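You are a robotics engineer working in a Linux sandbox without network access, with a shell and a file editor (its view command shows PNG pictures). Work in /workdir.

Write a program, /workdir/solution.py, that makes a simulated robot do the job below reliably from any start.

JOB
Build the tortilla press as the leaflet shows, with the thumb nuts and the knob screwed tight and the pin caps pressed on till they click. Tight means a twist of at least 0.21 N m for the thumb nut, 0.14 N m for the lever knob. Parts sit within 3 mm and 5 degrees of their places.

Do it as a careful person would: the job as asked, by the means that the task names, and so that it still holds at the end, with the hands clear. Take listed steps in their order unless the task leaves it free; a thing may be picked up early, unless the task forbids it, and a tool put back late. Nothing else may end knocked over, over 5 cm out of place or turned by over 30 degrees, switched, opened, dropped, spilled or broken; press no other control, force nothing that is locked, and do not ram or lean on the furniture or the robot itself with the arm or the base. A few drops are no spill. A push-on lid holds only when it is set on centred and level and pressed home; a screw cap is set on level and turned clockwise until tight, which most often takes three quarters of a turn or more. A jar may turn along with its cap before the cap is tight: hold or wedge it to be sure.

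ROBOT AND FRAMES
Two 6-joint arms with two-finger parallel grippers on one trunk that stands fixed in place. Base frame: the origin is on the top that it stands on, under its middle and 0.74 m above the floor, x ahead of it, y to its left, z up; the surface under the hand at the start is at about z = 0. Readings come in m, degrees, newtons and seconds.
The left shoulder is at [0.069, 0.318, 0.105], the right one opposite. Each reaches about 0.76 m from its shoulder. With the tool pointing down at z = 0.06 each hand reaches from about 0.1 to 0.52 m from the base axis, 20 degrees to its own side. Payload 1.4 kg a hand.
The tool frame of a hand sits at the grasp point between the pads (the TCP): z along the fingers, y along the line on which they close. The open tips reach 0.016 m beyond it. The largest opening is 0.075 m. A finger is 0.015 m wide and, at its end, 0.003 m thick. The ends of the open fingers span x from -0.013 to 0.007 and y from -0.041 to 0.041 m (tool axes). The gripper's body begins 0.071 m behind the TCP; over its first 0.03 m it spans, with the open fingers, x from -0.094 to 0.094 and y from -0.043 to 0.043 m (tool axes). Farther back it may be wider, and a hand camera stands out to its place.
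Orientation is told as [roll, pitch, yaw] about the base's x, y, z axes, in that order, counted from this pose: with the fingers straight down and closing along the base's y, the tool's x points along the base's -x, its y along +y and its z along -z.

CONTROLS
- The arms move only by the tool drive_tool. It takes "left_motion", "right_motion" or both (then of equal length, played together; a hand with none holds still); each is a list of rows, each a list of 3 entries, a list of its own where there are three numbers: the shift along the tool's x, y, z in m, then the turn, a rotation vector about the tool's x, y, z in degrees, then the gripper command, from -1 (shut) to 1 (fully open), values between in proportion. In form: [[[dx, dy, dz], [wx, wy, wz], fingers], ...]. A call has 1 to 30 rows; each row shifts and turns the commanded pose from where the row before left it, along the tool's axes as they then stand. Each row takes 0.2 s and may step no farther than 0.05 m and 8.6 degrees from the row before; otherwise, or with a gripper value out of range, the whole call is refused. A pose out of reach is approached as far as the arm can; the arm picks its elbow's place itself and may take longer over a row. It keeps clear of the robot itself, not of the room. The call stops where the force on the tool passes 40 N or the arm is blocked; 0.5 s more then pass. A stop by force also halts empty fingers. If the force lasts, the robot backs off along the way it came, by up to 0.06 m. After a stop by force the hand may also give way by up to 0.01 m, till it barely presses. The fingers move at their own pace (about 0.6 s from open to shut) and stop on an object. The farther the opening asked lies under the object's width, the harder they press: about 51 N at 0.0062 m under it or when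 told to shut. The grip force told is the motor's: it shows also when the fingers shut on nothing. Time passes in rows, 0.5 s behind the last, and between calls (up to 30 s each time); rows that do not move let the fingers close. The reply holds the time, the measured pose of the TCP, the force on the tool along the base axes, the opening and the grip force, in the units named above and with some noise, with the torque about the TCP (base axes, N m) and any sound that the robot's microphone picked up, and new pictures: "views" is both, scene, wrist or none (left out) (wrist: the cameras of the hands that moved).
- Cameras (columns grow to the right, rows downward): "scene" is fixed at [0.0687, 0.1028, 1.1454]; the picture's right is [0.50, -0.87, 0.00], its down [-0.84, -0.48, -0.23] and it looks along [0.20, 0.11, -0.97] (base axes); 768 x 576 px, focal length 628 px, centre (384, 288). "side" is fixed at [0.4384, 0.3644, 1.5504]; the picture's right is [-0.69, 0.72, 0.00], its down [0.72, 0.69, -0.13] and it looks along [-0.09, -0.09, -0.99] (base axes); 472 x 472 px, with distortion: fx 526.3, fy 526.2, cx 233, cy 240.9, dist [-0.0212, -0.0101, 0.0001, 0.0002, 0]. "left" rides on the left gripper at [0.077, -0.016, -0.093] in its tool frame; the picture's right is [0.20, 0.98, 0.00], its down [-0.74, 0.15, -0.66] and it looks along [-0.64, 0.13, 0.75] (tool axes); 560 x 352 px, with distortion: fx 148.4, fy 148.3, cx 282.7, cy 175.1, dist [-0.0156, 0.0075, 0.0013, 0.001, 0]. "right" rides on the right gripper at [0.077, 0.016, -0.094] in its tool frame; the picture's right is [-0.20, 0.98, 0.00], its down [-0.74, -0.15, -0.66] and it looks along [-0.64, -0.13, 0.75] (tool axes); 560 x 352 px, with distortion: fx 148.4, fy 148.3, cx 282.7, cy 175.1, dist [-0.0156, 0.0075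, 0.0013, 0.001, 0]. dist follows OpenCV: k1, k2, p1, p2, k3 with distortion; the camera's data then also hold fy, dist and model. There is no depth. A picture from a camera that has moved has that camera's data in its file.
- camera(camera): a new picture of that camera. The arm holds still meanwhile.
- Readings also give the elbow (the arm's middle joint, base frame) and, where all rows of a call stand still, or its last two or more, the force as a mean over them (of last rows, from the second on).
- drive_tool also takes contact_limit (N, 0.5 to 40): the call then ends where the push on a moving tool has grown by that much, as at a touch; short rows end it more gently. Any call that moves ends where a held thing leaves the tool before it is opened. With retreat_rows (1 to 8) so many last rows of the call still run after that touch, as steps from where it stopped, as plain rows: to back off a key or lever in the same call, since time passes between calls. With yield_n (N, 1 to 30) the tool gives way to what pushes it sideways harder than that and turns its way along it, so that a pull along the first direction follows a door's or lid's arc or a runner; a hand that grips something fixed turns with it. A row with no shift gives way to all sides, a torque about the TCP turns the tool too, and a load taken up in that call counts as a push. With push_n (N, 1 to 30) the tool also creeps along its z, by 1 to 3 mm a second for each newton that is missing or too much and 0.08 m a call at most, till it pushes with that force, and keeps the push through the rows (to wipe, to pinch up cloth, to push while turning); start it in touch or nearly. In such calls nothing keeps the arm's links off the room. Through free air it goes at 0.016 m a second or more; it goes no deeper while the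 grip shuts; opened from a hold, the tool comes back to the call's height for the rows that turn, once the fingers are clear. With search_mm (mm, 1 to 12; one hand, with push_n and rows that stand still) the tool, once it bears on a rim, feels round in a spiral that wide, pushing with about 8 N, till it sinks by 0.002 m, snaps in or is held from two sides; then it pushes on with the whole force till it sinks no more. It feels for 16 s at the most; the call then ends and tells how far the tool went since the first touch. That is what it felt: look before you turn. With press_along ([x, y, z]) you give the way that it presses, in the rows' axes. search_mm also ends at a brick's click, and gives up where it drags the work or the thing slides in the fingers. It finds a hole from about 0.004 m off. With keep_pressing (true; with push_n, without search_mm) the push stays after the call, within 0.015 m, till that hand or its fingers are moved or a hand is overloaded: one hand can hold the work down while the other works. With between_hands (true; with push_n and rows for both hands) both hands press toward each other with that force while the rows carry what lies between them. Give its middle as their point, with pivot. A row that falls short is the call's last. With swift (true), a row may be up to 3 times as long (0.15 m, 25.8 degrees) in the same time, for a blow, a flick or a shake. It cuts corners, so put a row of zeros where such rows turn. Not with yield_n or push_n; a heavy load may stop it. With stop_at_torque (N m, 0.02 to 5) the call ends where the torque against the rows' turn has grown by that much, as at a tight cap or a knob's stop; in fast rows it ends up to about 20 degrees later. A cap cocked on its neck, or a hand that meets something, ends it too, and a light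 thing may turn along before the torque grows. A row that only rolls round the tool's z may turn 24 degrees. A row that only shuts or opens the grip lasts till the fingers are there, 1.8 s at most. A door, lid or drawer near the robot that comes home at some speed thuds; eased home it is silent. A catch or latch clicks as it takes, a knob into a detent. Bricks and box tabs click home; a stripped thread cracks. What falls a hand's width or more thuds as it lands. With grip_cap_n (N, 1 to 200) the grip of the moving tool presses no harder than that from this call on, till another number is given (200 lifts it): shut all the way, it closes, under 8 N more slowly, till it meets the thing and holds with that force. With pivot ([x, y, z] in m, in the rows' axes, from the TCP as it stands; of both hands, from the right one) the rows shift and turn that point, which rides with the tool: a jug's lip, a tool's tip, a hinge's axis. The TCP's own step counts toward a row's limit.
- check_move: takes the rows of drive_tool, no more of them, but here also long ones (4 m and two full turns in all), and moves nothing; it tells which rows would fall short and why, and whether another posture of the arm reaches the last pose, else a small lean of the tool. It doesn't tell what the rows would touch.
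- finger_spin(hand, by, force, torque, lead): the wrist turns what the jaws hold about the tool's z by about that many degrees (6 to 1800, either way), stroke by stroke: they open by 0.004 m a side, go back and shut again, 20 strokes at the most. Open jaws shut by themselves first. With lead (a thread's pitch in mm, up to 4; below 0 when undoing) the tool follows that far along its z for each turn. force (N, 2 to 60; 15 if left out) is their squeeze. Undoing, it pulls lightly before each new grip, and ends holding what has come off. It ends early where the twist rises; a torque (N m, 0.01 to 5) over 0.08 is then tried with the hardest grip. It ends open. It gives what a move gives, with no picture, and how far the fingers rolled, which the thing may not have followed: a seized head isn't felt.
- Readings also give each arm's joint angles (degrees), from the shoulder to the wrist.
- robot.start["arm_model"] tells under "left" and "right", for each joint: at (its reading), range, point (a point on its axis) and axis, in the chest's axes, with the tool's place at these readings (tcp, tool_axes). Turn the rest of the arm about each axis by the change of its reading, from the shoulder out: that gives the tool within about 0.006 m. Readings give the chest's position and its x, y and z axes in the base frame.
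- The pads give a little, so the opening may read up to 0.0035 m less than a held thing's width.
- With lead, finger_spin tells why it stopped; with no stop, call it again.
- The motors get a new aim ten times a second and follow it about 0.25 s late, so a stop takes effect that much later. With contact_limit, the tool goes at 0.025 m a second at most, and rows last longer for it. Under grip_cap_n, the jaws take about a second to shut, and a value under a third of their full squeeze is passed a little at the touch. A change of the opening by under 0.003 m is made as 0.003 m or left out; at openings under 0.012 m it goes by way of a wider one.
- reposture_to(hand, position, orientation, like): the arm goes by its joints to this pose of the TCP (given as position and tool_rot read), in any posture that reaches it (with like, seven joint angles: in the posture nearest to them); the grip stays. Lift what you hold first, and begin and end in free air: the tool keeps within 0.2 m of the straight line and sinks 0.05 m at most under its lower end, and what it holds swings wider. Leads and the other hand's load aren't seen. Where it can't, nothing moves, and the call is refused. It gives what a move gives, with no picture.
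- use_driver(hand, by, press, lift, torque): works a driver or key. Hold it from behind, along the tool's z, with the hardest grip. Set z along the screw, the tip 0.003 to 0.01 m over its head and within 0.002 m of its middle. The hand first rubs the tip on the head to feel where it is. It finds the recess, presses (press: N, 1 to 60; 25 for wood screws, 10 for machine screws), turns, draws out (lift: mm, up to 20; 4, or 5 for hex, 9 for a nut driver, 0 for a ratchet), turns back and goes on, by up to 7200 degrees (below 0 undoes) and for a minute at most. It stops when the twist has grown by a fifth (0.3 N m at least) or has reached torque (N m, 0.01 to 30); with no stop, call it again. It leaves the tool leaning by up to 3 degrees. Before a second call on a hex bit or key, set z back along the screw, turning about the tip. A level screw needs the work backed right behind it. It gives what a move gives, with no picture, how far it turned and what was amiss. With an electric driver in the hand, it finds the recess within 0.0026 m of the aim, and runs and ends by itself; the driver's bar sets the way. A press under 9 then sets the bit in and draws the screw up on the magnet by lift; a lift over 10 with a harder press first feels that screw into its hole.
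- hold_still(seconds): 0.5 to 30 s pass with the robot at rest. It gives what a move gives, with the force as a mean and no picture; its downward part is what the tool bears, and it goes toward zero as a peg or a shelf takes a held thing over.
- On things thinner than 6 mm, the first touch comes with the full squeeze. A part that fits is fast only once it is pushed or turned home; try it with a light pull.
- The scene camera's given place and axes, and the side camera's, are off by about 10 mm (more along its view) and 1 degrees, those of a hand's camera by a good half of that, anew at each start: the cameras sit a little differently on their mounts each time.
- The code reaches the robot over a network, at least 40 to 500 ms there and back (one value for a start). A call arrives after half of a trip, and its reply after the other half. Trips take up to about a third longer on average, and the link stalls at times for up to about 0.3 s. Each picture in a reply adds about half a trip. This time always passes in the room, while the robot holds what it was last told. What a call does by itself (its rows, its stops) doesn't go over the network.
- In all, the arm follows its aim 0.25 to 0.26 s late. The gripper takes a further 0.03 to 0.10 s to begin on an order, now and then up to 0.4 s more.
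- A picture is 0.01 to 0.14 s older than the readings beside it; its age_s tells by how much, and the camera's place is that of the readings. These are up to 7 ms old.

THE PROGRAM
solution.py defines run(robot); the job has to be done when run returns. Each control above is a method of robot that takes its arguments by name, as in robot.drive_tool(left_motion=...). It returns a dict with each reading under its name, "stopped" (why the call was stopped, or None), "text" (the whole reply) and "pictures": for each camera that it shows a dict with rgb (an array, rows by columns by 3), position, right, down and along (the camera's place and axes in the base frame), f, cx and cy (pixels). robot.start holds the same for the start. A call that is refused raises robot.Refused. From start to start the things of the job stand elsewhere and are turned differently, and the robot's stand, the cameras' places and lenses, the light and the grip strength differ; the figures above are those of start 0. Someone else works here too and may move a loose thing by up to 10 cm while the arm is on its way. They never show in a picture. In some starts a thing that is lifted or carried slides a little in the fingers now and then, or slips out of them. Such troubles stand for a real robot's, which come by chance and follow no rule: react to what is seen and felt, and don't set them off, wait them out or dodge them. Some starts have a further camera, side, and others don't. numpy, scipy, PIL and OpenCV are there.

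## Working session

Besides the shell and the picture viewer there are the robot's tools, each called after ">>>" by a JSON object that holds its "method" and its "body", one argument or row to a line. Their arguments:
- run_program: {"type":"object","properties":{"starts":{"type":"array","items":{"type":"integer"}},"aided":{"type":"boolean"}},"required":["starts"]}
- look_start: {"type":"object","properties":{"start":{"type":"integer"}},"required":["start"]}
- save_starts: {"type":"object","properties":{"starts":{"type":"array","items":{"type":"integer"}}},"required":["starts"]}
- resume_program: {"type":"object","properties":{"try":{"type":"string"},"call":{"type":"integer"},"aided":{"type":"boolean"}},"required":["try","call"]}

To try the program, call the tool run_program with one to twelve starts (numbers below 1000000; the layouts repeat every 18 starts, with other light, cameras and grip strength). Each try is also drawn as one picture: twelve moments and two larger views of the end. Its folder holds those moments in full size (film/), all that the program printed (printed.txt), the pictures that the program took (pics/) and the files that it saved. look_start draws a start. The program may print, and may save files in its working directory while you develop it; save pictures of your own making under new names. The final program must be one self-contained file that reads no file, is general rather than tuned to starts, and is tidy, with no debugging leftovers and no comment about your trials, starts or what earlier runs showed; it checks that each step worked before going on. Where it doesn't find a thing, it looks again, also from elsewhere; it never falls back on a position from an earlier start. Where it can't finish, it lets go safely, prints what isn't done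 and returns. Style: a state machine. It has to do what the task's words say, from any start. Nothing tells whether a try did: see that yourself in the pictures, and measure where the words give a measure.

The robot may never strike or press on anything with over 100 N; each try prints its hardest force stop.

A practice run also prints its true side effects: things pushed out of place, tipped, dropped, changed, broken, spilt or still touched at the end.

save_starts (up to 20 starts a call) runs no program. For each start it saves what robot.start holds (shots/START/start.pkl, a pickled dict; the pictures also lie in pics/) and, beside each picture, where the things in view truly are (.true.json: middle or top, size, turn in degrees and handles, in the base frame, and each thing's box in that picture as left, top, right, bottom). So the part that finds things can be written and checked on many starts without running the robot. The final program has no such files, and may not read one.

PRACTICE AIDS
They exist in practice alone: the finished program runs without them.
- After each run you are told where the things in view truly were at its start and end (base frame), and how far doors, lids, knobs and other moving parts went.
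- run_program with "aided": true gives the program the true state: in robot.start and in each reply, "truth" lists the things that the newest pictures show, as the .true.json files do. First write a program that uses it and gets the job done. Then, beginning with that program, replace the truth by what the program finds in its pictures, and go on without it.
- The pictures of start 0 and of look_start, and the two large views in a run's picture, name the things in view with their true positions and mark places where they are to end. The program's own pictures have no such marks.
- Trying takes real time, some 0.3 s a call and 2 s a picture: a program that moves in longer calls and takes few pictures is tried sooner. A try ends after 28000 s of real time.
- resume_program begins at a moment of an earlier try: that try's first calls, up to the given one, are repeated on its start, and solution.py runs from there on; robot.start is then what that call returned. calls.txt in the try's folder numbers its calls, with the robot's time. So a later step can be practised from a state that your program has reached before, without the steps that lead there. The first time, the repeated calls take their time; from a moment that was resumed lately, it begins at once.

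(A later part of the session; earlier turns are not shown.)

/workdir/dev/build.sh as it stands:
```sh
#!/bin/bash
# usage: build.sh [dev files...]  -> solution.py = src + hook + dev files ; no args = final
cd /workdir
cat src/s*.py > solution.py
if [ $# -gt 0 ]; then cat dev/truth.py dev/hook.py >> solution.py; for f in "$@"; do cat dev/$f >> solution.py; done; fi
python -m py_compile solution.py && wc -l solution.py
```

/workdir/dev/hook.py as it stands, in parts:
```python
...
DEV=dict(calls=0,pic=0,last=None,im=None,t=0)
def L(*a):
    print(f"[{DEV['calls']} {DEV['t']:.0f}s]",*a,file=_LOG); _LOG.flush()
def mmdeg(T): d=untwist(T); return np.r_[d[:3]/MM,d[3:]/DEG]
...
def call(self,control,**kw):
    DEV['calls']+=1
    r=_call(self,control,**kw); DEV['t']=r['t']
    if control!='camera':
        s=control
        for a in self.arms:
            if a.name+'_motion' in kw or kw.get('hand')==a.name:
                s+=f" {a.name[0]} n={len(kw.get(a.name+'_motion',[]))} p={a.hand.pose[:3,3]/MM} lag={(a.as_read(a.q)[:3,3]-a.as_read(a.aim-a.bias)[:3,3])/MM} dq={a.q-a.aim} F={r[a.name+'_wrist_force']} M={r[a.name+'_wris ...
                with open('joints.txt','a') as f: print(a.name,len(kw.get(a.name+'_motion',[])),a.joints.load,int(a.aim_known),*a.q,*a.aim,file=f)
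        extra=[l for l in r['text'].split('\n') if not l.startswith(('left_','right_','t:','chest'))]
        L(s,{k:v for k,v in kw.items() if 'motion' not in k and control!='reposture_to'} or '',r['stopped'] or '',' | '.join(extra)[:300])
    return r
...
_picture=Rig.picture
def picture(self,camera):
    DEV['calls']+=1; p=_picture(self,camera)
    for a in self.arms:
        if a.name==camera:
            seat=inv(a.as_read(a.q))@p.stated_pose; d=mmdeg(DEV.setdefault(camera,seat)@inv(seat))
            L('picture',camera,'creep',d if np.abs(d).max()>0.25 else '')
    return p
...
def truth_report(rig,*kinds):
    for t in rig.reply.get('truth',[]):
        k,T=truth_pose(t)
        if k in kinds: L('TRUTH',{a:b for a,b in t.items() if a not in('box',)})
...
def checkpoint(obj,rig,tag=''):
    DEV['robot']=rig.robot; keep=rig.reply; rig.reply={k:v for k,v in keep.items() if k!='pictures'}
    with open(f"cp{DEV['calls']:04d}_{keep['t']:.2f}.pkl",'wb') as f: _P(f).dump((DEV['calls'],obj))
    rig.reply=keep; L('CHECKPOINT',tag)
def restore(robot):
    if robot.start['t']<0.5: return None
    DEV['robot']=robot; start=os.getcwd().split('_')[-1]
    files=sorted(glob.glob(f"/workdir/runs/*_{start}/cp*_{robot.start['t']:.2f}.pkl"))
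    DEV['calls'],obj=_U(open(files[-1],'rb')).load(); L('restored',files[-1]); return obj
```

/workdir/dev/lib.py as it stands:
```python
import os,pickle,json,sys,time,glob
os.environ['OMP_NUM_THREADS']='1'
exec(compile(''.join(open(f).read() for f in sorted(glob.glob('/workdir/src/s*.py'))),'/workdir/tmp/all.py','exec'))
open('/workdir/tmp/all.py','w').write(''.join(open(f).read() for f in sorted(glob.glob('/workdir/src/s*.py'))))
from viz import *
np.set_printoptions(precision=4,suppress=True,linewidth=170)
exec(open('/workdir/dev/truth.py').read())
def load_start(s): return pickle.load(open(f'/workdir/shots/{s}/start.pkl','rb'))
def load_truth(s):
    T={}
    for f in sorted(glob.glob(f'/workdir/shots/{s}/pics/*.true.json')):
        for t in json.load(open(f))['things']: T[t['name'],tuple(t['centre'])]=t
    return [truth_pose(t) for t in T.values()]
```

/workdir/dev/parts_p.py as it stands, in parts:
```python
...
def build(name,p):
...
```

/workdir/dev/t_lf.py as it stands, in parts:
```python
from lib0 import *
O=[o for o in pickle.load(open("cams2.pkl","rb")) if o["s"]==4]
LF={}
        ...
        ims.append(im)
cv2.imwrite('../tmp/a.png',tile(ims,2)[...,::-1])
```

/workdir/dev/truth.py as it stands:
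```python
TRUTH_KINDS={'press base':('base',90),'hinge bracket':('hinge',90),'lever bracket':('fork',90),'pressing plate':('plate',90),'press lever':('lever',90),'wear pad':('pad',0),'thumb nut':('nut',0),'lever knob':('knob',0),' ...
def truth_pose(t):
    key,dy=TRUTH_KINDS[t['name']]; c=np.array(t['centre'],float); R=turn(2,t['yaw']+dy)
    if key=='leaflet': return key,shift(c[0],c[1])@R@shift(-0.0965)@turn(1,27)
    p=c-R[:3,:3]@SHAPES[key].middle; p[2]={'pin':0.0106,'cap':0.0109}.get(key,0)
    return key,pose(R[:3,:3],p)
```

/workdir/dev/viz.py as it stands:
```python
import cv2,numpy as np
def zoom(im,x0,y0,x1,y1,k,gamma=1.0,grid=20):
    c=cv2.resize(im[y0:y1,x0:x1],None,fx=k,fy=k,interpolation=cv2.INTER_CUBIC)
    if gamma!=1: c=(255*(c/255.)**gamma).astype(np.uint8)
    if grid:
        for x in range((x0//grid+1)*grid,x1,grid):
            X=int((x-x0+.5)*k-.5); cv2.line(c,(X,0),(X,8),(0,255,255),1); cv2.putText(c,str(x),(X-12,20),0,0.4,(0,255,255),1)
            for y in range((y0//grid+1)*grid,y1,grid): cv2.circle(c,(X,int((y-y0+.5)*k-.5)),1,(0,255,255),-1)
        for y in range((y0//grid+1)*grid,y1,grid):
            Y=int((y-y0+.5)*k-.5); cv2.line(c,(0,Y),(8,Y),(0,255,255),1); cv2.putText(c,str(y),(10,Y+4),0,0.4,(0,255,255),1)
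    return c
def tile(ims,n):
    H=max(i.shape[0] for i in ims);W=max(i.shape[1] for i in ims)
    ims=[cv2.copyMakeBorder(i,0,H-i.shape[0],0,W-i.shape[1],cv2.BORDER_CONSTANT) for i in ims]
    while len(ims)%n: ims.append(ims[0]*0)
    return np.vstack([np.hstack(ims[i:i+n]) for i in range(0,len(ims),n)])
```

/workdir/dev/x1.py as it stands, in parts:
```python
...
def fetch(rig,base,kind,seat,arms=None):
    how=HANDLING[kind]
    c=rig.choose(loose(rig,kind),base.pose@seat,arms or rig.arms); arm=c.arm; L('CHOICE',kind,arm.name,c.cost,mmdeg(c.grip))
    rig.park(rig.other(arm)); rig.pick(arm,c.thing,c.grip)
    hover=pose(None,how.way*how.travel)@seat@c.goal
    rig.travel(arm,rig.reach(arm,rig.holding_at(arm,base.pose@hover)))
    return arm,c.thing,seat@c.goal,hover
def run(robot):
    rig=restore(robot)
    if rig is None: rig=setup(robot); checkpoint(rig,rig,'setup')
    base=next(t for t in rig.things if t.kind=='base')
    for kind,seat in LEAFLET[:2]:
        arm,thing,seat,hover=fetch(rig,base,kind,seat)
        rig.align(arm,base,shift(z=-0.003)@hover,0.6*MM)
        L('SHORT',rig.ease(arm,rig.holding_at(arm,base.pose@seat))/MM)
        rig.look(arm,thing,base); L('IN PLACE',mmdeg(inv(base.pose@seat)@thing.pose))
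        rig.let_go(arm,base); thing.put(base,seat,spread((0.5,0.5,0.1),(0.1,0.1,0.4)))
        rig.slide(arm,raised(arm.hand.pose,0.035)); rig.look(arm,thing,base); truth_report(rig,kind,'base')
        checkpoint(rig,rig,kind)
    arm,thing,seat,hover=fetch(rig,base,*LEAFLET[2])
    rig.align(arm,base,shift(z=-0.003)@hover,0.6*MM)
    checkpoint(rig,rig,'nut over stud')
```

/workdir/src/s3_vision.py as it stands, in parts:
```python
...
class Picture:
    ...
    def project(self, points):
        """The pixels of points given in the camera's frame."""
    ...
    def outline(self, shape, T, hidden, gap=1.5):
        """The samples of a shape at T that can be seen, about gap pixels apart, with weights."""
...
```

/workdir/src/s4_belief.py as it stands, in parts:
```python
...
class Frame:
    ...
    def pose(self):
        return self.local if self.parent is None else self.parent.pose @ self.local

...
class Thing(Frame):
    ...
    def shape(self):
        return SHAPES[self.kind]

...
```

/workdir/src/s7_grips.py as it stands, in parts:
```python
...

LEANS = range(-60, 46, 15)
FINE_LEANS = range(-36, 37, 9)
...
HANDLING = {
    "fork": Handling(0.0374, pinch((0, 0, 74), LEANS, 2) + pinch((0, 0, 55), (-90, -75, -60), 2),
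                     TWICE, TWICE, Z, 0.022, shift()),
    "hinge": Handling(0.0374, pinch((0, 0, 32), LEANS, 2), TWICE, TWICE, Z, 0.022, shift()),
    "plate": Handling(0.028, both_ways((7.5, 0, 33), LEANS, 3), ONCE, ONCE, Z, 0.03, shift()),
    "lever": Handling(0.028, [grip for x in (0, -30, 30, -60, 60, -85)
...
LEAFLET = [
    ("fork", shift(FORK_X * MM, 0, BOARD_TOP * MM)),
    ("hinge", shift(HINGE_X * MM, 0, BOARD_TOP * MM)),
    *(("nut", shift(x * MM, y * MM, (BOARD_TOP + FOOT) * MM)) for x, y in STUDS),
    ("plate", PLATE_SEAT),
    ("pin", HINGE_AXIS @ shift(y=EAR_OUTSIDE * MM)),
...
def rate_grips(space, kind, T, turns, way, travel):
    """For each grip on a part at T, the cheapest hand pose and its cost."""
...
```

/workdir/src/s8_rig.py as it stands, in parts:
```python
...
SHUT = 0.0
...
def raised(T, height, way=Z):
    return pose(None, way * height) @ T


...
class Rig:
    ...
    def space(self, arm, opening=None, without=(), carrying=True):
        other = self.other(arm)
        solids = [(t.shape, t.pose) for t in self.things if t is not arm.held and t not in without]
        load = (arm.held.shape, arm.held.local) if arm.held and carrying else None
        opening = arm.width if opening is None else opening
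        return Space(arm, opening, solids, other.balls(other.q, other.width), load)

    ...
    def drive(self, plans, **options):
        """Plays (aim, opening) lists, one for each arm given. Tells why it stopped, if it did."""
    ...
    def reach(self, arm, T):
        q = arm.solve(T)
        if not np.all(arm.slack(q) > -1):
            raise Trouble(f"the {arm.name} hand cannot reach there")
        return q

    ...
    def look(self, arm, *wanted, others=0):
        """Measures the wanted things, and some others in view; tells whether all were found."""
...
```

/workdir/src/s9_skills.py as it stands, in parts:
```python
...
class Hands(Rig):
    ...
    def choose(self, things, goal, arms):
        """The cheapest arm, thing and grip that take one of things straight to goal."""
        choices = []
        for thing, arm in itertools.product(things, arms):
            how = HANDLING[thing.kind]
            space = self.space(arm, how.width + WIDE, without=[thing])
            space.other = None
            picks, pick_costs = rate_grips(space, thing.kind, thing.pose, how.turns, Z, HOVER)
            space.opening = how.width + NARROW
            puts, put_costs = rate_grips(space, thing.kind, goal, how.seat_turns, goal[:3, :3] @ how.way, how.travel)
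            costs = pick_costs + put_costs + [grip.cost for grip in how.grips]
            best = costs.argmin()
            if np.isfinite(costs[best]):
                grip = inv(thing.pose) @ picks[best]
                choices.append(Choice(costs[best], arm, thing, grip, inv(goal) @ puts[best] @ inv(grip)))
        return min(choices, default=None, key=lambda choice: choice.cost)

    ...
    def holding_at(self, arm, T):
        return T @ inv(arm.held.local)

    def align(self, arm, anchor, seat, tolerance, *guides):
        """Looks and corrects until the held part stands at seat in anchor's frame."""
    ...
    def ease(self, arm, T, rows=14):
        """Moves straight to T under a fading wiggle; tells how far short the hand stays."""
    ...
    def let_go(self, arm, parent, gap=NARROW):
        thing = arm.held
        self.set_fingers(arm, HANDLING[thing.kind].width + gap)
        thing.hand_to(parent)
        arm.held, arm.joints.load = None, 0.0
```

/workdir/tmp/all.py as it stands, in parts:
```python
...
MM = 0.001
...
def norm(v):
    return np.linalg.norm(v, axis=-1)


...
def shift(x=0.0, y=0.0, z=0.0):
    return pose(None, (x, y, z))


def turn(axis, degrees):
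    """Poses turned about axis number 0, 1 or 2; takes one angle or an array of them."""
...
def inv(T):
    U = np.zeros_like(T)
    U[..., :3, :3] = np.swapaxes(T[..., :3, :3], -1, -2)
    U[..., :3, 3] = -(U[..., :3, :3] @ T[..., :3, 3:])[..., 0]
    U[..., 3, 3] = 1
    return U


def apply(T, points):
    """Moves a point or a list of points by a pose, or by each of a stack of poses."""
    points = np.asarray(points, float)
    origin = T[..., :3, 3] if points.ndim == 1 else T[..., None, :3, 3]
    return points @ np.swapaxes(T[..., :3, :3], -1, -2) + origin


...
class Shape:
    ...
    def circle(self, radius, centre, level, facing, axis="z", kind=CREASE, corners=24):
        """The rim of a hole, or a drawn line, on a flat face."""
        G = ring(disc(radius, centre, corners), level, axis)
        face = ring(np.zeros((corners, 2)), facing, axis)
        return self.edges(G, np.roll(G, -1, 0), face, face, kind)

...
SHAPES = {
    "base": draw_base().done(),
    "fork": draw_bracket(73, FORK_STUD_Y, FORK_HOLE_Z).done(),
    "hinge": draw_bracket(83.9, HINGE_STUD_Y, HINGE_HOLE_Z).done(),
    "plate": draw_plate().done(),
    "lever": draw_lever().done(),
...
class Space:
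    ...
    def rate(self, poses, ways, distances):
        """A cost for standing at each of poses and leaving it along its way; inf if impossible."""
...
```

View /workdir/runs/012_start13/film.png

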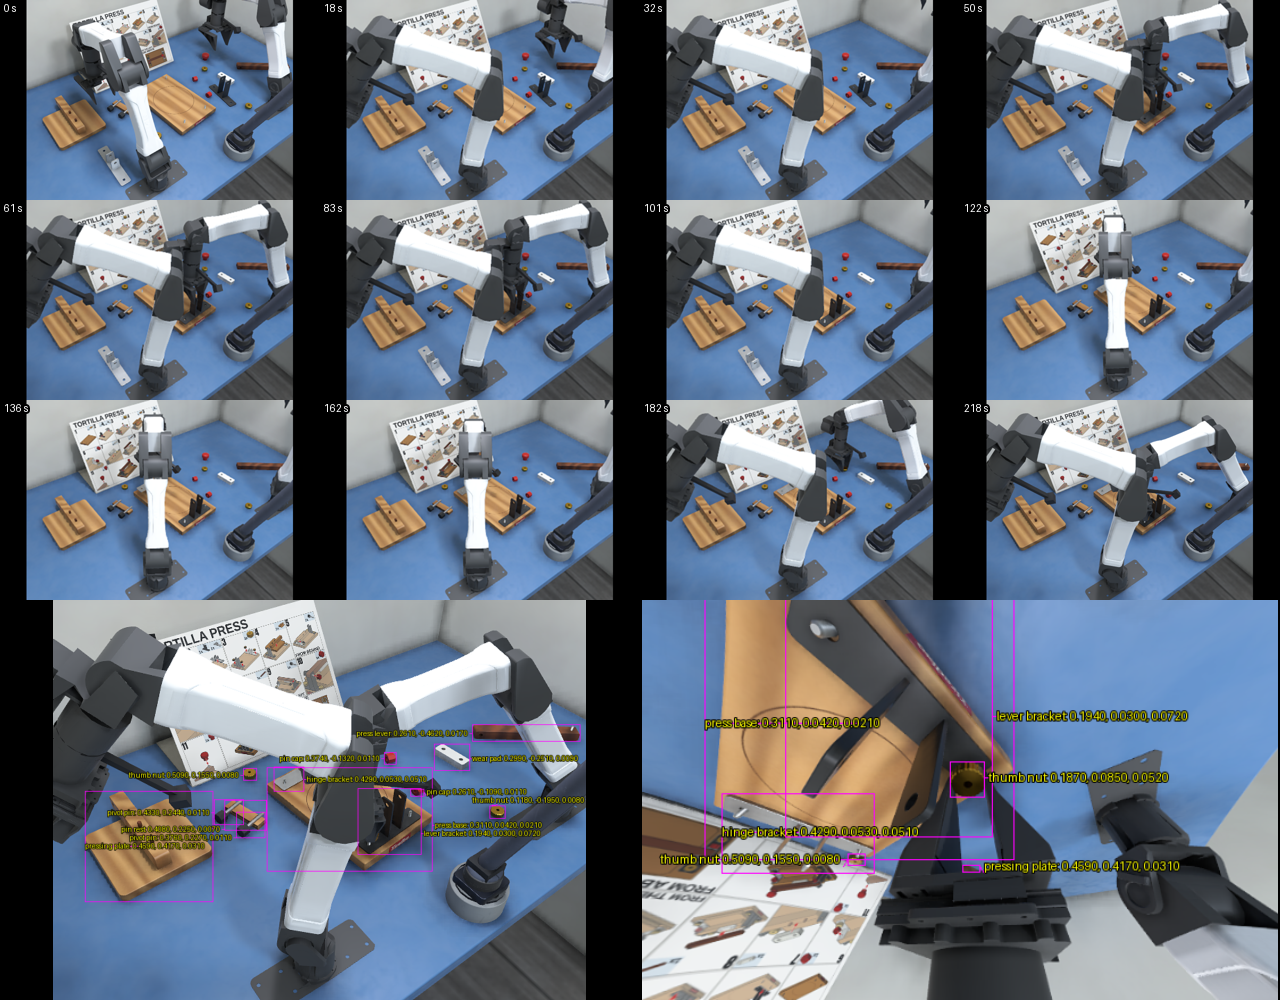

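```bash
cd /workdir
cd src; python - <<'E'
s=open('s7_grips.py').read()
s+='''def rate_strokes(space, kind, T, travel):
    """For each grip on a screwed part, the pose from which the hand can turn it farthest."""
    grips = np.array([grip.pose for grip in HANDLING[kind].grips])
    poses = (T @ turn(2, -np.arange(0, 360, STROKE_STEP)))[None] @ grips[:, None]
    costs = space.rate(poses.reshape(-1, 4, 4), Z, (0, 0.004, travel)).reshape(poses.shape[:2])
    runs = np.stack([np.roll(costs < 2.2, -k, 1) for k in range(costs.shape[1])], -1).cumprod(-1).sum(-1)
    rows, best = np.arange(len(grips)), runs.argmax(1)
    sweeps = (runs.max(1) - 1) * STROKE_STEP
    return poses[rows, best], np.where(sweeps > 0, 200 / np.maximum(sweeps, 1), np.inf), sweeps


'''
s=s.replace('LEANS = range(-60, 46, 15)','STROKE_STEP = 12\nLEANS = range(-60, 46, 15)',1)
open('s7_grips.py','w').write(s)
s=open('s9_skills.py').read()
s=s.replace('''            puts, put_costs = rate_grips(space, thing.kind, goal, how.seat_turns, goal[:3, :3] @ how.way, how.travel)
''','''            if thing.kind in ("nut", "knob"):
                puts, put_costs, _ = rate_strokes(space, thing.kind, goal, how.travel)
            else:
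                way = goal[:3, :3] @ how.way
                puts, put_costs = rate_grips(space, thing.kind, goal, how.seat_turns, way, how.travel)
''')
open('s9_skills.py','w').write(s)
s=open('../dev/hook.py').read()
s=s.replace("('left_','right_','t:','chest')","('left','right','t:','chest')").replace("*a.q,*a.aim,file=f","*a.q,*a.aim,*r[a.name+'_wrist_force'],*r[a.name+'_wrist_torque'],file=f")
s=s.replace("L('picture',camera,'creep',d if np.abs(d).max()>0.25 else '')","L('picture',camera)")
open('../dev/hook.py','w').write(s)
x=open('../dev/x1.py').read()
open('../dev/x0.py','w').write(x[:x.index('def run(')])
E
cat > ../dev/x2.py <<'E'
def arc(rig,arm,A,grip,a0,a1,dz0,dz1,step=8):
    n=int(np.ceil(abs(a1-a0)/step)); sh=np.arange(1,n+1)/n
    return [(rig.reach(arm,raised(A@turn(2,a0+(a1-a0)*s)@grip,dz0+(dz1-dz0)*s))+arm.bias) for s in sh]
def run(robot):
    rig=restore(robot); base=next(t for t in rig.things if t.kind=='base')
    arm,nut,seat,hover=fetch(rig,base,*LEAFLET[4])
    rig.align(arm,base,shift(z=-0.002)@hover,0.8*MM)
    checkpoint(rig,rig,'nut over stud')
    def rep(tag): L(tag,'nut in seat',mmdeg(inv(base.pose@seat)@nut.pose)); truth_report(rig,'nut')
    L('SHORT',rig.ease(arm,rig.holding_at(arm,base.pose@shift(z=0.009)@seat),8)/MM); rep('down1')
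    L('SHORT',rig.ease(arm,rig.holding_at(arm,base.pose@shift(z=0.005)@seat),8)/MM); rep('down2')
    rig.look(arm,nut,base); rep('looked')
    checkpoint(rig,rig,'nut on stud')
    sp=rig.space(arm,0.034,carrying=False); print(rate_strokes(sp,'nut',base.pose@seat,0.02)[2])
    grip=inv(nut.local); A=base.pose@seat; z=0.005
    for k in range(3):
        rig.drive({arm:[(q,SHUT) for q in arc(rig,arm,A,grip,-60*k,-60*k-60,z,z)]}); rep('turned')
    rig.look(arm,nut,base); rep('looked')
    rig.let_go(arm,base); rig.look(arm,nut,base); rep('open')
    checkpoint(rig,rig,'first stroke')
E
cd ../dev; ./build.sh x0.py x2.py; sed -n 85,89p ../runs/012_start13/calls.txt | cut -c1-200
```

```text
1587 solution.py
85 161.9 s drive_tool
86 163.8 s drive_tool
87 164.0 s camera
88 169.6 s drive_tool
89 172.9 s drive_tool
```

>>> {"method": "resume_program", "body": {
  "try": "012_start13",
  "call": 87,
  "aided": true
}}

```text
start 13: the program crashed; ended at 164 s after 0 calls; force stops 0; side effects: none; picture: runs/013_start13/film.png
truly, at the start (base frame, m): press base middle [0.311, 0.042, 0.021], turned -84.0 degrees; hinge bracket middle [0.194, 0.382, 0.025], turned -180.0 degrees; lever bracket middle [0.233, -0.162, 0.046], turned -6.0 degrees; pressing plate middle [0.459, 0.417, 0.031], turned -88.0 degrees; pivot pin middle [0.376, 0.227, 0.011], turned 50.0 degrees; wear pad middle [0.299, -0.251, 0.009], turned 5.0 degrees; press lever middle [0.261, -0.462, 0.017], turned 143.0 degrees; pivot pin middle [0.433, 0.244, 0.011], turned 50.0 degrees; thumb nut middle [0.205, 0.195, 0.008], turned 153.0 degrees; thumb nut middle [0.509, 0.155, 0.008], turned 55.0 degrees; thumb nut middle [0.118, -0.195, 0.008], turned -166.0 degrees;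 thumb nut middle [0.407, -0.22, 0.008], turned -107.0 degrees; pin cap middle [0.261, -0.109, 0.011], turned -24.0 degrees; pin cap middle [0.374, -0.132, 0.011], turned -42.0 degrees; lever knob middle [0.474, -0.286, 0.017], turned 180.0 degrees; pin rest middle [0.408, 0.225, 0.007], turned -73.0 degrees
truly, at the end (base frame, m): press base middle [0.311, 0.042, 0.021], turned -84.0 degrees; hinge bracket middle [0.429, 0.053, 0.051], turned 96.0 degrees; lever bracket middle [0.194, 0.03, 0.072], turned -84.0 degrees; pressing plate middle [0.459, 0.417, 0.031], turned -88.0 degrees; pivot pin middle [0.376, 0.227, 0.011], turned 50.0 degrees; wear pad middle [0.299, -0.251, 0.009], turned 5.0 degrees; press lever middle [0.261, -0.462, 0.017], turned 143.0 degrees; pivot pin middle [0.433, 0.244, 0.011], turned 50.0 degrees; thumb nut middle [0.205, 0.195, 0.008], turned 153.0 degrees; thumb nut middle [0.509, 0.155, 0.008], turned 55.0 degrees; thumb nut middle [0.118, -0.195, 0.008], turned -166.0 degrees; thumb nut middle [0.407, -0.22, 0.008], turned -107.0 degrees; pin cap middle [0.261, -0.109, 0.011], turned -24.0 degrees; pin cap middle [0.374, -0.132, 0.011], turned -42.0 degrees; lever knob middle [0.474, -0.286, 0.017], turned 180.0 degrees; pin rest middle [0.408, 0.225, 0.007], turned -73.0 degrees
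Traceback (most recent call last):
  File "solution.py", line 1572, in run
    rig=restore(robot); base=next(t for t in rig.things if t.kind=='base')
  File "solution.py", line 1547, in restore
    DEV['calls'],obj=_U(open(files[-1],'rb')).load(); L('restored',files[-1]); return obj
                             ~~~~~^^^^
IndexError: list index out of range
```

```bash
cd /workdir/dev; python - <<'E'
s=open('hook.py').read()
s=s.replace('''files=sorted(glob.glob(f"/workdir/runs/*_{start}/cp*_{robot.start['t']:.2f}.pkl"))''','''files=sorted(f for f in glob.glob(f"/workdir/runs/*_{start}/cp*.pkl") if abs(float(f.split('_')[-1][:-4])-robot.start['t'])<0.011)''')
s=s.replace('''{keep['t']:.2f}.pkl''','''{DEV['t']:.2f}.pkl''')
s=s.replace('''    DEV['calls']+=1; p=_picture(self,camera)
''','''    DEV['calls']+=1; r=self.robot.camera(camera=camera); p=Picture(r['pictures'][camera]); DEV['t']=r['t']
    with open(f"view{DEV['calls']:04d}.pkl",'wb') as f: pickle.dump(dict(camera=camera,data={k:v for k,v in r['pictures'][camera].items() if k!='rgb'},truth=r.get('truth'),arms={a.name:(a.q,a.width,a.camera.pose,a.hand.pose,a.held and self.things.index(a.held)) for a in self.arms},things=[(t.kind,t.pose,t.parent is not None) for t in self.things]),f)
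    DEV['truth']=r.get('truth')
''')
open('hook.py','w').write(s)
E
mv ../runs/012_start13/cp0087_163.80.pkl ../runs/012_start13/cp0087_164.00.pkl; ls ../runs/012_start13/pics | head -5; ./build.sh x0.py x2.py
```

```text
000_left.json
000_left.png
000_right.json
000_right.png
000_scene.json
1589 solution.py
```

>>> {"method": "resume_program", "body": {
  "try": "012_start13",
  "call": 87,
  "aided": true
}}

```text
start 13: the program crashed; ended at 168 s after 2 calls; force stops 0; side effects: none; picture: runs/014_start13/film.png
truly, at the start (base frame, m): press base middle [0.311, 0.042, 0.021], turned -84.0 degrees; hinge bracket middle [0.194, 0.382, 0.025], turned -180.0 degrees; lever bracket middle [0.233, -0.162, 0.046], turned -6.0 degrees; pressing plate middle [0.459, 0.417, 0.031], turned -88.0 degrees; pivot pin middle [0.376, 0.227, 0.011], turned 50.0 degrees; wear pad middle [0.299, -0.251, 0.009], turned 5.0 degrees; press lever middle [0.261, -0.462, 0.017], turned 143.0 degrees; pivot pin middle [0.433, 0.244, 0.011], turned 50.0 degrees; thumb nut middle [0.205, 0.195, 0.008], turned 153.0 degrees; thumb nut middle [0.509, 0.155, 0.008], turned 55.0 degrees; thumb nut middle [0.118, -0.195, 0.008], turned -166.0 degrees; thumb nut middle [0.407, -0.22, 0.008], turned -107.0 degrees; pin cap middle [0.261, -0.109, 0.011], turned -24.0 degrees; pin cap middle [0.374, -0.132, 0.011], turned -42.0 degrees; lever knob middle [0.474, -0.286, 0.017], turned 180.0 degrees; pin rest middle [0.408, 0.225, 0.007], turned -73.0 degrees
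truly, at the end (base frame, m): press base middle [0.311, 0.042, 0.021], turned -84.0 degrees; hinge bracket middle [0.429, 0.053, 0.051], turned 96.0 degrees; lever bracket middle [0.194, 0.03, 0.072], turned -84.0 degrees; pressing plate middle [0.459, 0.417, 0.031], turned -88.0 degrees; pivot pin middle [0.376, 0.227, 0.011], turned 50.0 degrees; wear pad middle [0.299, -0.251, 0.009], turned 5.0 degrees; press lever middle [0.261, -0.462, 0.017], turned 143.0 degrees; pivot pin middle [0.433, 0.244, 0.011], turned 50.0 degrees; thumb nut middle [0.205, 0.195, 0.008], turned 153.0 degrees; thumb nut middle [0.509, 0.155, 0.008], turned 55.0 degrees; thumb nut middle [0.118, -0.195, 0.008], turned -166.0 degrees; thumb nut middle [0.407, -0.22, 0.008], turned -107.0 degrees; pin cap middle [0.261, -0.109, 0.011], turned -24.0 degrees; pin cap middle [0.374, -0.132, 0.011], turned -42.0 degrees; lever knob middle [0.474, -0.286, 0.017], turned 180.0 degrees; pin rest middle [0.408, 0.225, 0.007], turned -73.0 degrees
Traceback (most recent call last):
  File "solution.py", line 1575, in run
    arm,nut,seat,hover=fetch(rig,base,*LEAFLET[4])
                       ~~~~~^^^^^^^^^^^^^^^^^^^^^^
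  File "solution.py", line 1566, in fetch
    rig.park(rig.other(arm)); rig.pick(arm,c.thing,c.grip)
                              ~~~~~~~~^^^^^^^^^^^^^^^^^^^^
  File "solution.py", line 1417, in pick
    if not self.look(arm, thing, others=3):
           ~~~~~~~~~^^^^^^^^^^^^^^^^^^^^^^
  File "solution.py", line 1352, in look
    picture = self.wrist_picture(arm)
  File "solution.py", line 1340, in wrist_picture
    picture = self.picture(arm.name)
  File "solution.py", line 1494, in picture
    DEV['calls']+=1; r=self.robot.camera(camera=camera); p=Picture(r['pictures'][camera]); DEV['t']=r['t']
                                                                                                    ~^^^^^
KeyError: 't'
```

```bash
cd /workdir/runs; d=$(ls -d 0* | tail -1); grep -v "see \|picture" $d/log.txt | grep -v "TRUTH.*0.008\]" | cut -c1-230 | tail -42
```

```text
[87 0s] restored /workdir/runs/012_start13/cp0087_164.00.pkl
[87 0s] CHOICE nut left 0.8775542431573723 [  0.    0.   20.5 180.   -0.   -0. ]
[88 167s] drive_tool l n=10 p=[206.46 192.18  57.75] lag=[ 2.22 -2.99  2.05] dq=[-0.58  0.8  -0.52  0.25  0.19 -0.66] F=[2.5, -1.5, 1.3] M=[0.05, 0.01, -0.07] w=41.3/0.0   
```

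```bash
cd /workdir/dev; tail -3 ../runs/014_start13/calls.txt; ls ../runs/014_start13/pics; python - <<'E'
s=open('hook.py').read()
s=s.replace("; DEV['t']=r['t']\n    with open(f\"view","\n    with open(f\"view")
s=s.replace("    DEV['robot']=rig.robot; keep","    rig.call('hold_still',seconds=0.5); DEV['robot']=rig.robot; keep")
open('hook.py','w').write(s)
E
./build.sh x0.py x2.py
```

```text
87 164.0 s camera
88 167.2 s drive_tool
89 167.4 s camera
112_left.json
112_left.png
114_left.json
114_left.png
1589 solution.py
```

>>> {"method": "resume_program", "body": {
  "try": "012_start13",
  "call": 87,
  "aided": true
}}

```text
start 13: the program ran to its end; ended at 221 s after 32 calls; force stops 0; side effects: none; picture: runs/015_start13/film.png
truly, at the start (base frame, m): press base middle [0.311, 0.042, 0.021], turned -84.0 degrees; hinge bracket middle [0.194, 0.382, 0.025], turned -180.0 degrees; lever bracket middle [0.233, -0.162, 0.046], turned -6.0 degrees; pressing plate middle [0.459, 0.417, 0.031], turned -88.0 degrees; pivot pin middle [0.376, 0.227, 0.011], turned 50.0 degrees; wear pad middle [0.299, -0.251, 0.009], turned 5.0 degrees; press lever middle [0.261, -0.462, 0.017], turned 143.0 degrees; pivot pin middle [0.433, 0.244, 0.011], turned 50.0 degrees; thumb nut middle [0.205, 0.195, 0.008], turned 153.0 degrees; thumb nut middle [0.509, 0.155, 0.008], turned 55.0 degrees; thumb nut middle [0.118, -0.195, 0.008], turned -166.0 degrees; thumb nut middle [0.407, -0.22, 0.008], turned -107.0 degrees; pin cap middle [0.261, -0.109, 0.011], turned -24.0 degrees; pin cap middle [0.374, -0.132, 0.011], turned -42.0 degrees; lever knob middle [0.474, -0.286, 0.017], turned 180.0 degrees; pin rest middle [0.408, 0.225, 0.007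], turned -73.0 degrees
truly, at the end (base frame, m): press base middle [0.311, 0.042, 0.021], turned -84.0 degrees; hinge bracket middle [0.429, 0.053, 0.051], turned 96.0 degrees; lever bracket middle [0.194, 0.03, 0.072], turned -84.0 degrees; pressing plate middle [0.459, 0.417, 0.031], turned -88.0 degrees; pivot pin middle [0.376, 0.227, 0.011], turned 50.0 degrees; wear pad middle [0.299, -0.251, 0.009], turned 5.0 degrees; press lever middle [0.261, -0.462, 0.017], turned 143.0 degrees; pivot pin middle [0.433, 0.244, 0.011], turned 50.0 degrees; thumb nut middle [0.421, 0.122, 0.043], turned 90.0 degrees; thumb nut middle [0.509, 0.155, 0.008], turned 55.0 degrees; thumb nut middle [0.118, -0.195, 0.008], turned -166.0 degrees; thumb nut middle [0.407, -0.22, 0.008], turned -107.0 degrees; pin cap middle [0.261, -0.109, 0.011], turned -24.0 degrees; pin cap middle [0.374, -0.132, 0.011], turned -42.0 degrees; lever knob middle [0.474, -0.286, 0.017], turned 180.0 degrees; pin rest middle [0.408, 0.225, 0.007], turned -73.0 degrees
[180 204 216 228 228  72  60  48  36]
```

```bash
cd /workdir/runs; d=$(ls -d 0* | tail -1); grep -v "see \|picture" $d/log.txt | grep -v "TRUTH.*0.008\]" | cut -c1-230 | tail -36
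```

```text
[100 189s] drive_tool l n=9 p=[422.66 124.56  63.64] lag=[ 0.37  3.86 -2.33] dq=[-0.31  0.44  0.26 -0.15  0.2  -0.57] F=[-1.4, 0.1, -0.9] M=[-0.01, 0.02, 0.03] w=26.9/57.9   
[101 191s] drive_tool l n=8 p=[422.11 120.62  65.93] lag=[-0.13 -0.04 -0.03] dq=[-0.42  0.49  0.05 -0.01  0.06 -0.51] F=[0.8, -0.4, 0.0] M=[0.01, 0.02, 0.01] w=26.9/57.8   
[102 193s] drive_tool l n=8 p=[421.45 120.62  66.54] lag=[-0.73  0.06  0.57] dq=[-0.4   0.3   0.21 -0.05 -0.04 -0.23] F=[-1.3, 1.6, -0.8] M=[0.0, 0.02, -0.02] w=26.9/58.2   
[104 196s] drive_tool l n=8 p=[421.83 120.55  65.53] lag=[ 0.    1.1  -0.33] dq=[-0.3   0.36  0.22  0.04  0.09 -0.44] F=[-0.9, 0.9, -0.6] M=[-0.02, -0.02, -0.05] w=26.9/58.0   
[105 198s] drive_tool l n=8 p=[422.31 118.74  65.96] lag=[ 0.5  -0.7   0.07] dq=[-0.43  0.44  0.05  0.    0.13 -0.5 ] F=[1.4, 0.0, -0.5] M=[0.0, 0.04, 0.02] w=26.9/58.2   
[106 200s] drive_tool l n=8 p=[421.95 118.73  66.18] lag=[ 0.5  -0.    0.27] dq=[-0.38  0.54 -0.15  0.12  0.15 -0.27] F=[0.3, 0.4, -0.3] M=[0.01, -0.02, 0.01] w=26.9/58.2   
[108 202s] hold_still {'seconds': 0.5}  
[108 202s] CHECKPOINT nut over stud
[109 205s] drive_tool l n=12 p=[421.51 119.55  57.6 ] lag=[-0.31  0.09  0.77] dq=[-0.31  0.39 -0.05  0.19 -0.06 -0.46] F=[1.5, -0.3, -1.6] M=[0.05, -0.07, 0.06] w=26.9/58.1   
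[109 205s] SHORT 0.906925860113471
[109 205s] down1 nut in seat [-0.11 -0.34  9.92 -0.05 -0.21  0.21]
[109 205s] TRUTH {'name': 'thumb nut', 'centre': [0.421, 0.121, 0.045], 'size': [0.028, 0.028, 0.015], 'yaw': -91.0, 'tilt': 6, 'foot_top_z': [0.036, 0.054]}
[110 208s] drive_tool l n=12 p=[421.64 119.1   56.77] lag=[-0.34 -0.74  4.02] dq=[-0.37  0.06 -0.29  0.46 -0.21 -0.49] F=[-0.6, 0.3, 1.3] M=[-0.07, -0.04, -0.01] w=26.9/58.1   
[110 208s] SHORT 4.083528307020892
[110 208s] down2 nut in seat [ 0.43 -0.15  9.08  0.15 -0.44  0.26]
[110 208s] TRUTH {'name': 'thumb nut', 'centre': [0.421, 0.121, 0.045], 'size': [0.028, 0.028, 0.015], 'yaw': -91.0, 'tilt': 6, 'foot_top_z': [0.036, 0.053]}
[111 208s] looked nut in seat [ 0.09 -0.36  8.65  0.05 -0.36  0.27]
[111 208s] TRUTH {'name': 'thumb nut', 'centre': [0.421, 0.121, 0.045], 'size': [0.028, 0.028, 0.015], 'yaw': -91.0, 'tilt': 6, 'foot_top_z': [0.036, 0.053]}
[112 210s] hold_still {'seconds': 0.5}  
[112 210s] CHECKPOINT nut on stud
[113 212s] drive_tool l n=8 p=[418.44 120.05  57.52] lag=[-1.01 -0.27  3.58] dq=[-0.4  -0.32  0.38 -0.01  0.01 -0.75] F=[-3.7, 3.0, -1.6] M=[-0.03, 0.05, 0.05] w=26.9/58.4   
[113 212s] turned nut in seat [  0.52  -1.35   9.81   0.6   -0.46 -59.66]
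[113 212s] TRUTH {'name': 'thumb nut', 'centre': [0.421, 0.122, 0.045], 'size': [0.028, 0.028, 0.015], 'yaw': -150.0, 'tilt': 6, 'foot_top_z': [0.035, 0.054]}
[114 215s] drive_tool l n=8 p=[418.05 122.66  57.68] lag=[-1.64  0.12  4.93] dq=[-0.33 -0.08 -0.27  0.77 -0.08 -0.87] F=[-1.1, 1.3, 1.9] M=[0.01, 0.03, 0.04] w=26.9/58.0   
[114 215s] turned nut in seat [  -0.05   -1.68    9.98    0.28   -0.22 -119.43]
[114 215s] TRUTH {'name': 'thumb nut', 'centre': [0.421, 0.122, 0.045], 'size': [0.028, 0.028, 0.015], 'yaw': 150.0, 'tilt': 7, 'foot_top_z': [0.036, 0.054]}
[115 217s] drive_tool l n=8 p=[420.56 124.73  57.42] lag=[-0.94  0.98  4.69] dq=[-0.25  0.17 -0.64  1.01 -0.02 -0.71] F=[-2.6, 1.6, 0.2] M=[0.1, -0.06, 0.05] w=26.9/58.1   
[115 217s] turned nut in seat [  -0.92   -1.03    9.72    0.18   -0.23 -179.49]
[115 217s] TRUTH {'name': 'thumb nut', 'centre': [0.421, 0.122, 0.045], 'size': [0.028, 0.028, 0.015], 'yaw': 90.0, 'tilt': 7, 'foot_top_z': [0.036, 0.054]}
[116 217s] looked nut in seat [  -0.74   -0.78    9.74   -0.59   -0.33 -179.6 ]
[116 217s] TRUTH {'name': 'thumb nut', 'centre': [0.421, 0.122, 0.045], 'size': [0.028, 0.028, 0.015], 'yaw': 90.0, 'tilt': 7, 'foot_top_z': [0.036, 0.054]}
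[117 219s] drive_tool l n=2 p=[420.7  124.11  57.43] lag=[-1.04  0.68  4.79] dq=[-0.33  0.23 -0.74  1.09  0.08 -0.78] F=[1.1, -1.1, 0.5] M=[0.01, 0.04, 0.06] w=33.8/0.1   
[118 219s] open nut in seat [  -0.04   -0.65    9.06   -0.13   -0.34 -179.66]
[118 219s] TRUTH {'name': 'thumb nut', 'centre': [0.421, 0.122, 0.043], 'size': [0.028, 0.028, 0.015], 'yaw': 90.0, 'tilt': 0, 'foot_top_z': [0.036, 0.051]}
[119 221s] hold_still {'seconds': 0.5}  
[119 221s] CHECKPOINT first stroke
```

```bash
cd /workdir/runs/015_start13; ls ov* pics | tr '\n' ' '; grep "see nut" log.txt | cut -c1-200; cd /workdir/dev; cat > crop.py <<'E'
import sys,cv2,glob
from viz import *
d=sys.argv[1]; x0,y0,x1,y1=map(int,sys.argv[2].split(',')); k=float(sys.argv[3]); ims=[]
for n in sys.argv[4:]:
    f=sorted(glob.glob(f'/workdir/runs/{d}*/ov{int(n):04d}_*.jpg'))[-1] if n.isdigit() else sorted(glob.glob(f'/workdir/runs/{d}*/pics/{n}*.png'))[-1]
    im=cv2.imread(f); s=2 if n.isdigit() else 1
    c=cv2.resize(im[y0*s:y1*s,x0*s:x1*s],None,fx=k/s,fy=k/s,interpolation=cv2.INTER_CUBIC); c=(255*(c/255.)**0.75).astype('uint8')
    cv2.putText(c,n,(4,16),0,0.6,(0,255,255),2); ims.append(c)
cv2.imwrite('/workdir/tmp/a.png',tile(ims,max(1,min(len(ims),1500//ims[0].shape[1]))))
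E
python crop.py 015 250,120,360,220 4 92 99 107 111 116 118
```

```text
ov0089_560.jpg ov0092_560.jpg ov0097_560.jpg ov0099_560.jpg ov0103_560.jpg ov0107_560.jpg ov0111_560.jpg ov0116_560.jpg ov0118_560.jpg  pics: 112_left.json 112_left.png 114_left.json 114_left.png 118_left.json 118_left.png 123_left.json 123_left.png 126_left.json 126_left.png 130_left.json 130_left.png 135_left.json 135_left.png 140_left.json 140_left.png 145_left.json 145_left.png 147_left.json 147_left.png [89 168s]    see nut OK 0.49/59 d [ 0.07  0.22 -0.17  0.03  0.01  0.02] sd [0.31 0.27 0.35 0.12 0.12 0.15] 0.02s
[92 173s]    see nut OK 0.49/63 d [ 0.11 -0.07 -0.1   0.    0.    0.01] sd [0.32 0.3  0.39 0.13 0.13 0.17] 0.02s
[97 180s]    see nut OK 0.41/74 d [-0.03 -0.06 -0.21  0.    0.17 -0.  ] sd [0.54 0.31 0.54 0.69 1.21 0.16] 0.09s
[99 186s]    see nut OK 0.37/72 d [ 0.59 -0.03  0.17  0.   -5.69 -0.  ] sd [1.15 0.35 1.26 0.79 1.85 0.16] 0.02s
[103 193s]    see nut OK 0.31/72 d [ 0.24 -0.04  0.08 -0.   -0.74 -0.  ] sd [1.   0.33 1.03 0.77 1.38 0.16] 0.03s
[107 200s]    see nut OK 0.34/74 d [ 0.17 -0.    0.11  0.02 -0.4  -0.  ] sd [0.91 0.31 0.9  0.76 1.13 0.16] 0.03s
[111 208s]    see nut OK 0.39/72 d [ 0.04 -0.03 -0.02  0.02 -0.03 -0.  ] sd [0.84 0.3  0.81 0.74 0.99 0.16] 0.06s
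[116 217s]    see nut OK 0.39/73 d [ 0.17  0.03  0.14  0.02 -0.44  0.  ] sd [0.79 0.29 0.75 0.72 0.88 0.16] 0.03s
[118 219s]    see nut OK 0.39/78 d [-0.44 -0.09 -0.55 -0.04  0.38 -0.01] sd [0.75 0.27 0.71 0.71 0.82 0.16] 0.02s
```

View /workdir/tmp/a.png

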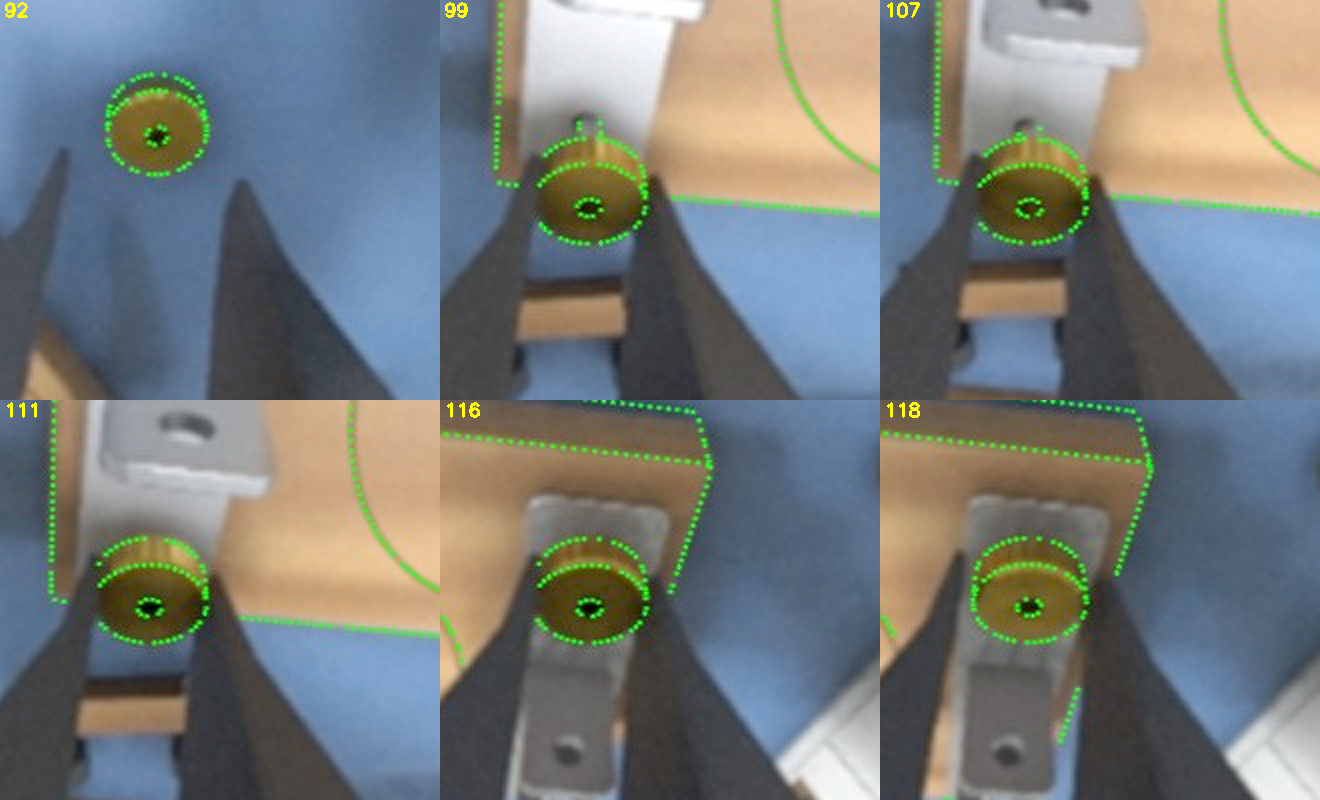

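```bash
cd /workdir/dev; export OMP_NUM_THREADS=1; cat > t_close.py <<'E'
from lib import *
O=pickle.load(open('cams2.pkl','rb')); kind=sys.argv[1]; V=[]
for o in O:
    pic=None
    for t in o['r']['truth']:
        k,T=truth_pose(t)
        if k!=kind: continue
        pic=pic or Picture(o['pic']); U=inv(o['C'])@T; c=apply(U,SHAPES[k].middle); u=pic.project(c)
        if c[2]>0.03 and 30<u[0]<530 and 30<u[1]<170:
            eye=inv(U)[:3,3]; V.append((c[2],np.degrees(np.arctan2(eye[2],norm(eye[:2]))),o,U,u))
V.sort(key=lambda v:v[0]*(1+v[1]/60)); ims=[]
for z,el,o,U,u in V[:12]:
    pic=Picture(o['pic']); r=int(SHAPES[kind].radius*1.5*148/z)+3; x,y=u.astype(int); k=360/(2*r)
    M=np.array([[k,0,180-k*u[0]],[0,k,180-k*u[1]]]); im=cv2.warpAffine(pic.rgb,M,(360,360),flags=cv2.INTER_LANCZOS4); im=(255*(im/255.)**0.7).astype('uint8')
    if len(sys.argv)>2:
        i,_=pic.outline(SHAPES[kind],U,lambda p:np.zeros(len(p),bool),1.0)
        for p in pic.project(apply(U,SHAPES[kind].points[i])): cv2.circle(im,tuple((M@np.r_[p,1]).round().astype(int)),1,(0,255,0),-1)
    cv2.putText(im,f'{z*1000:.0f}mm {el:.0f}',(3,15),0,0.5,(255,0,255),1); ims.append(im)
cv2.imwrite('../tmp/a.png',tile(ims,4)[...,::-1])
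E
python t_close.py nut 1
```

```text
(no output)
```

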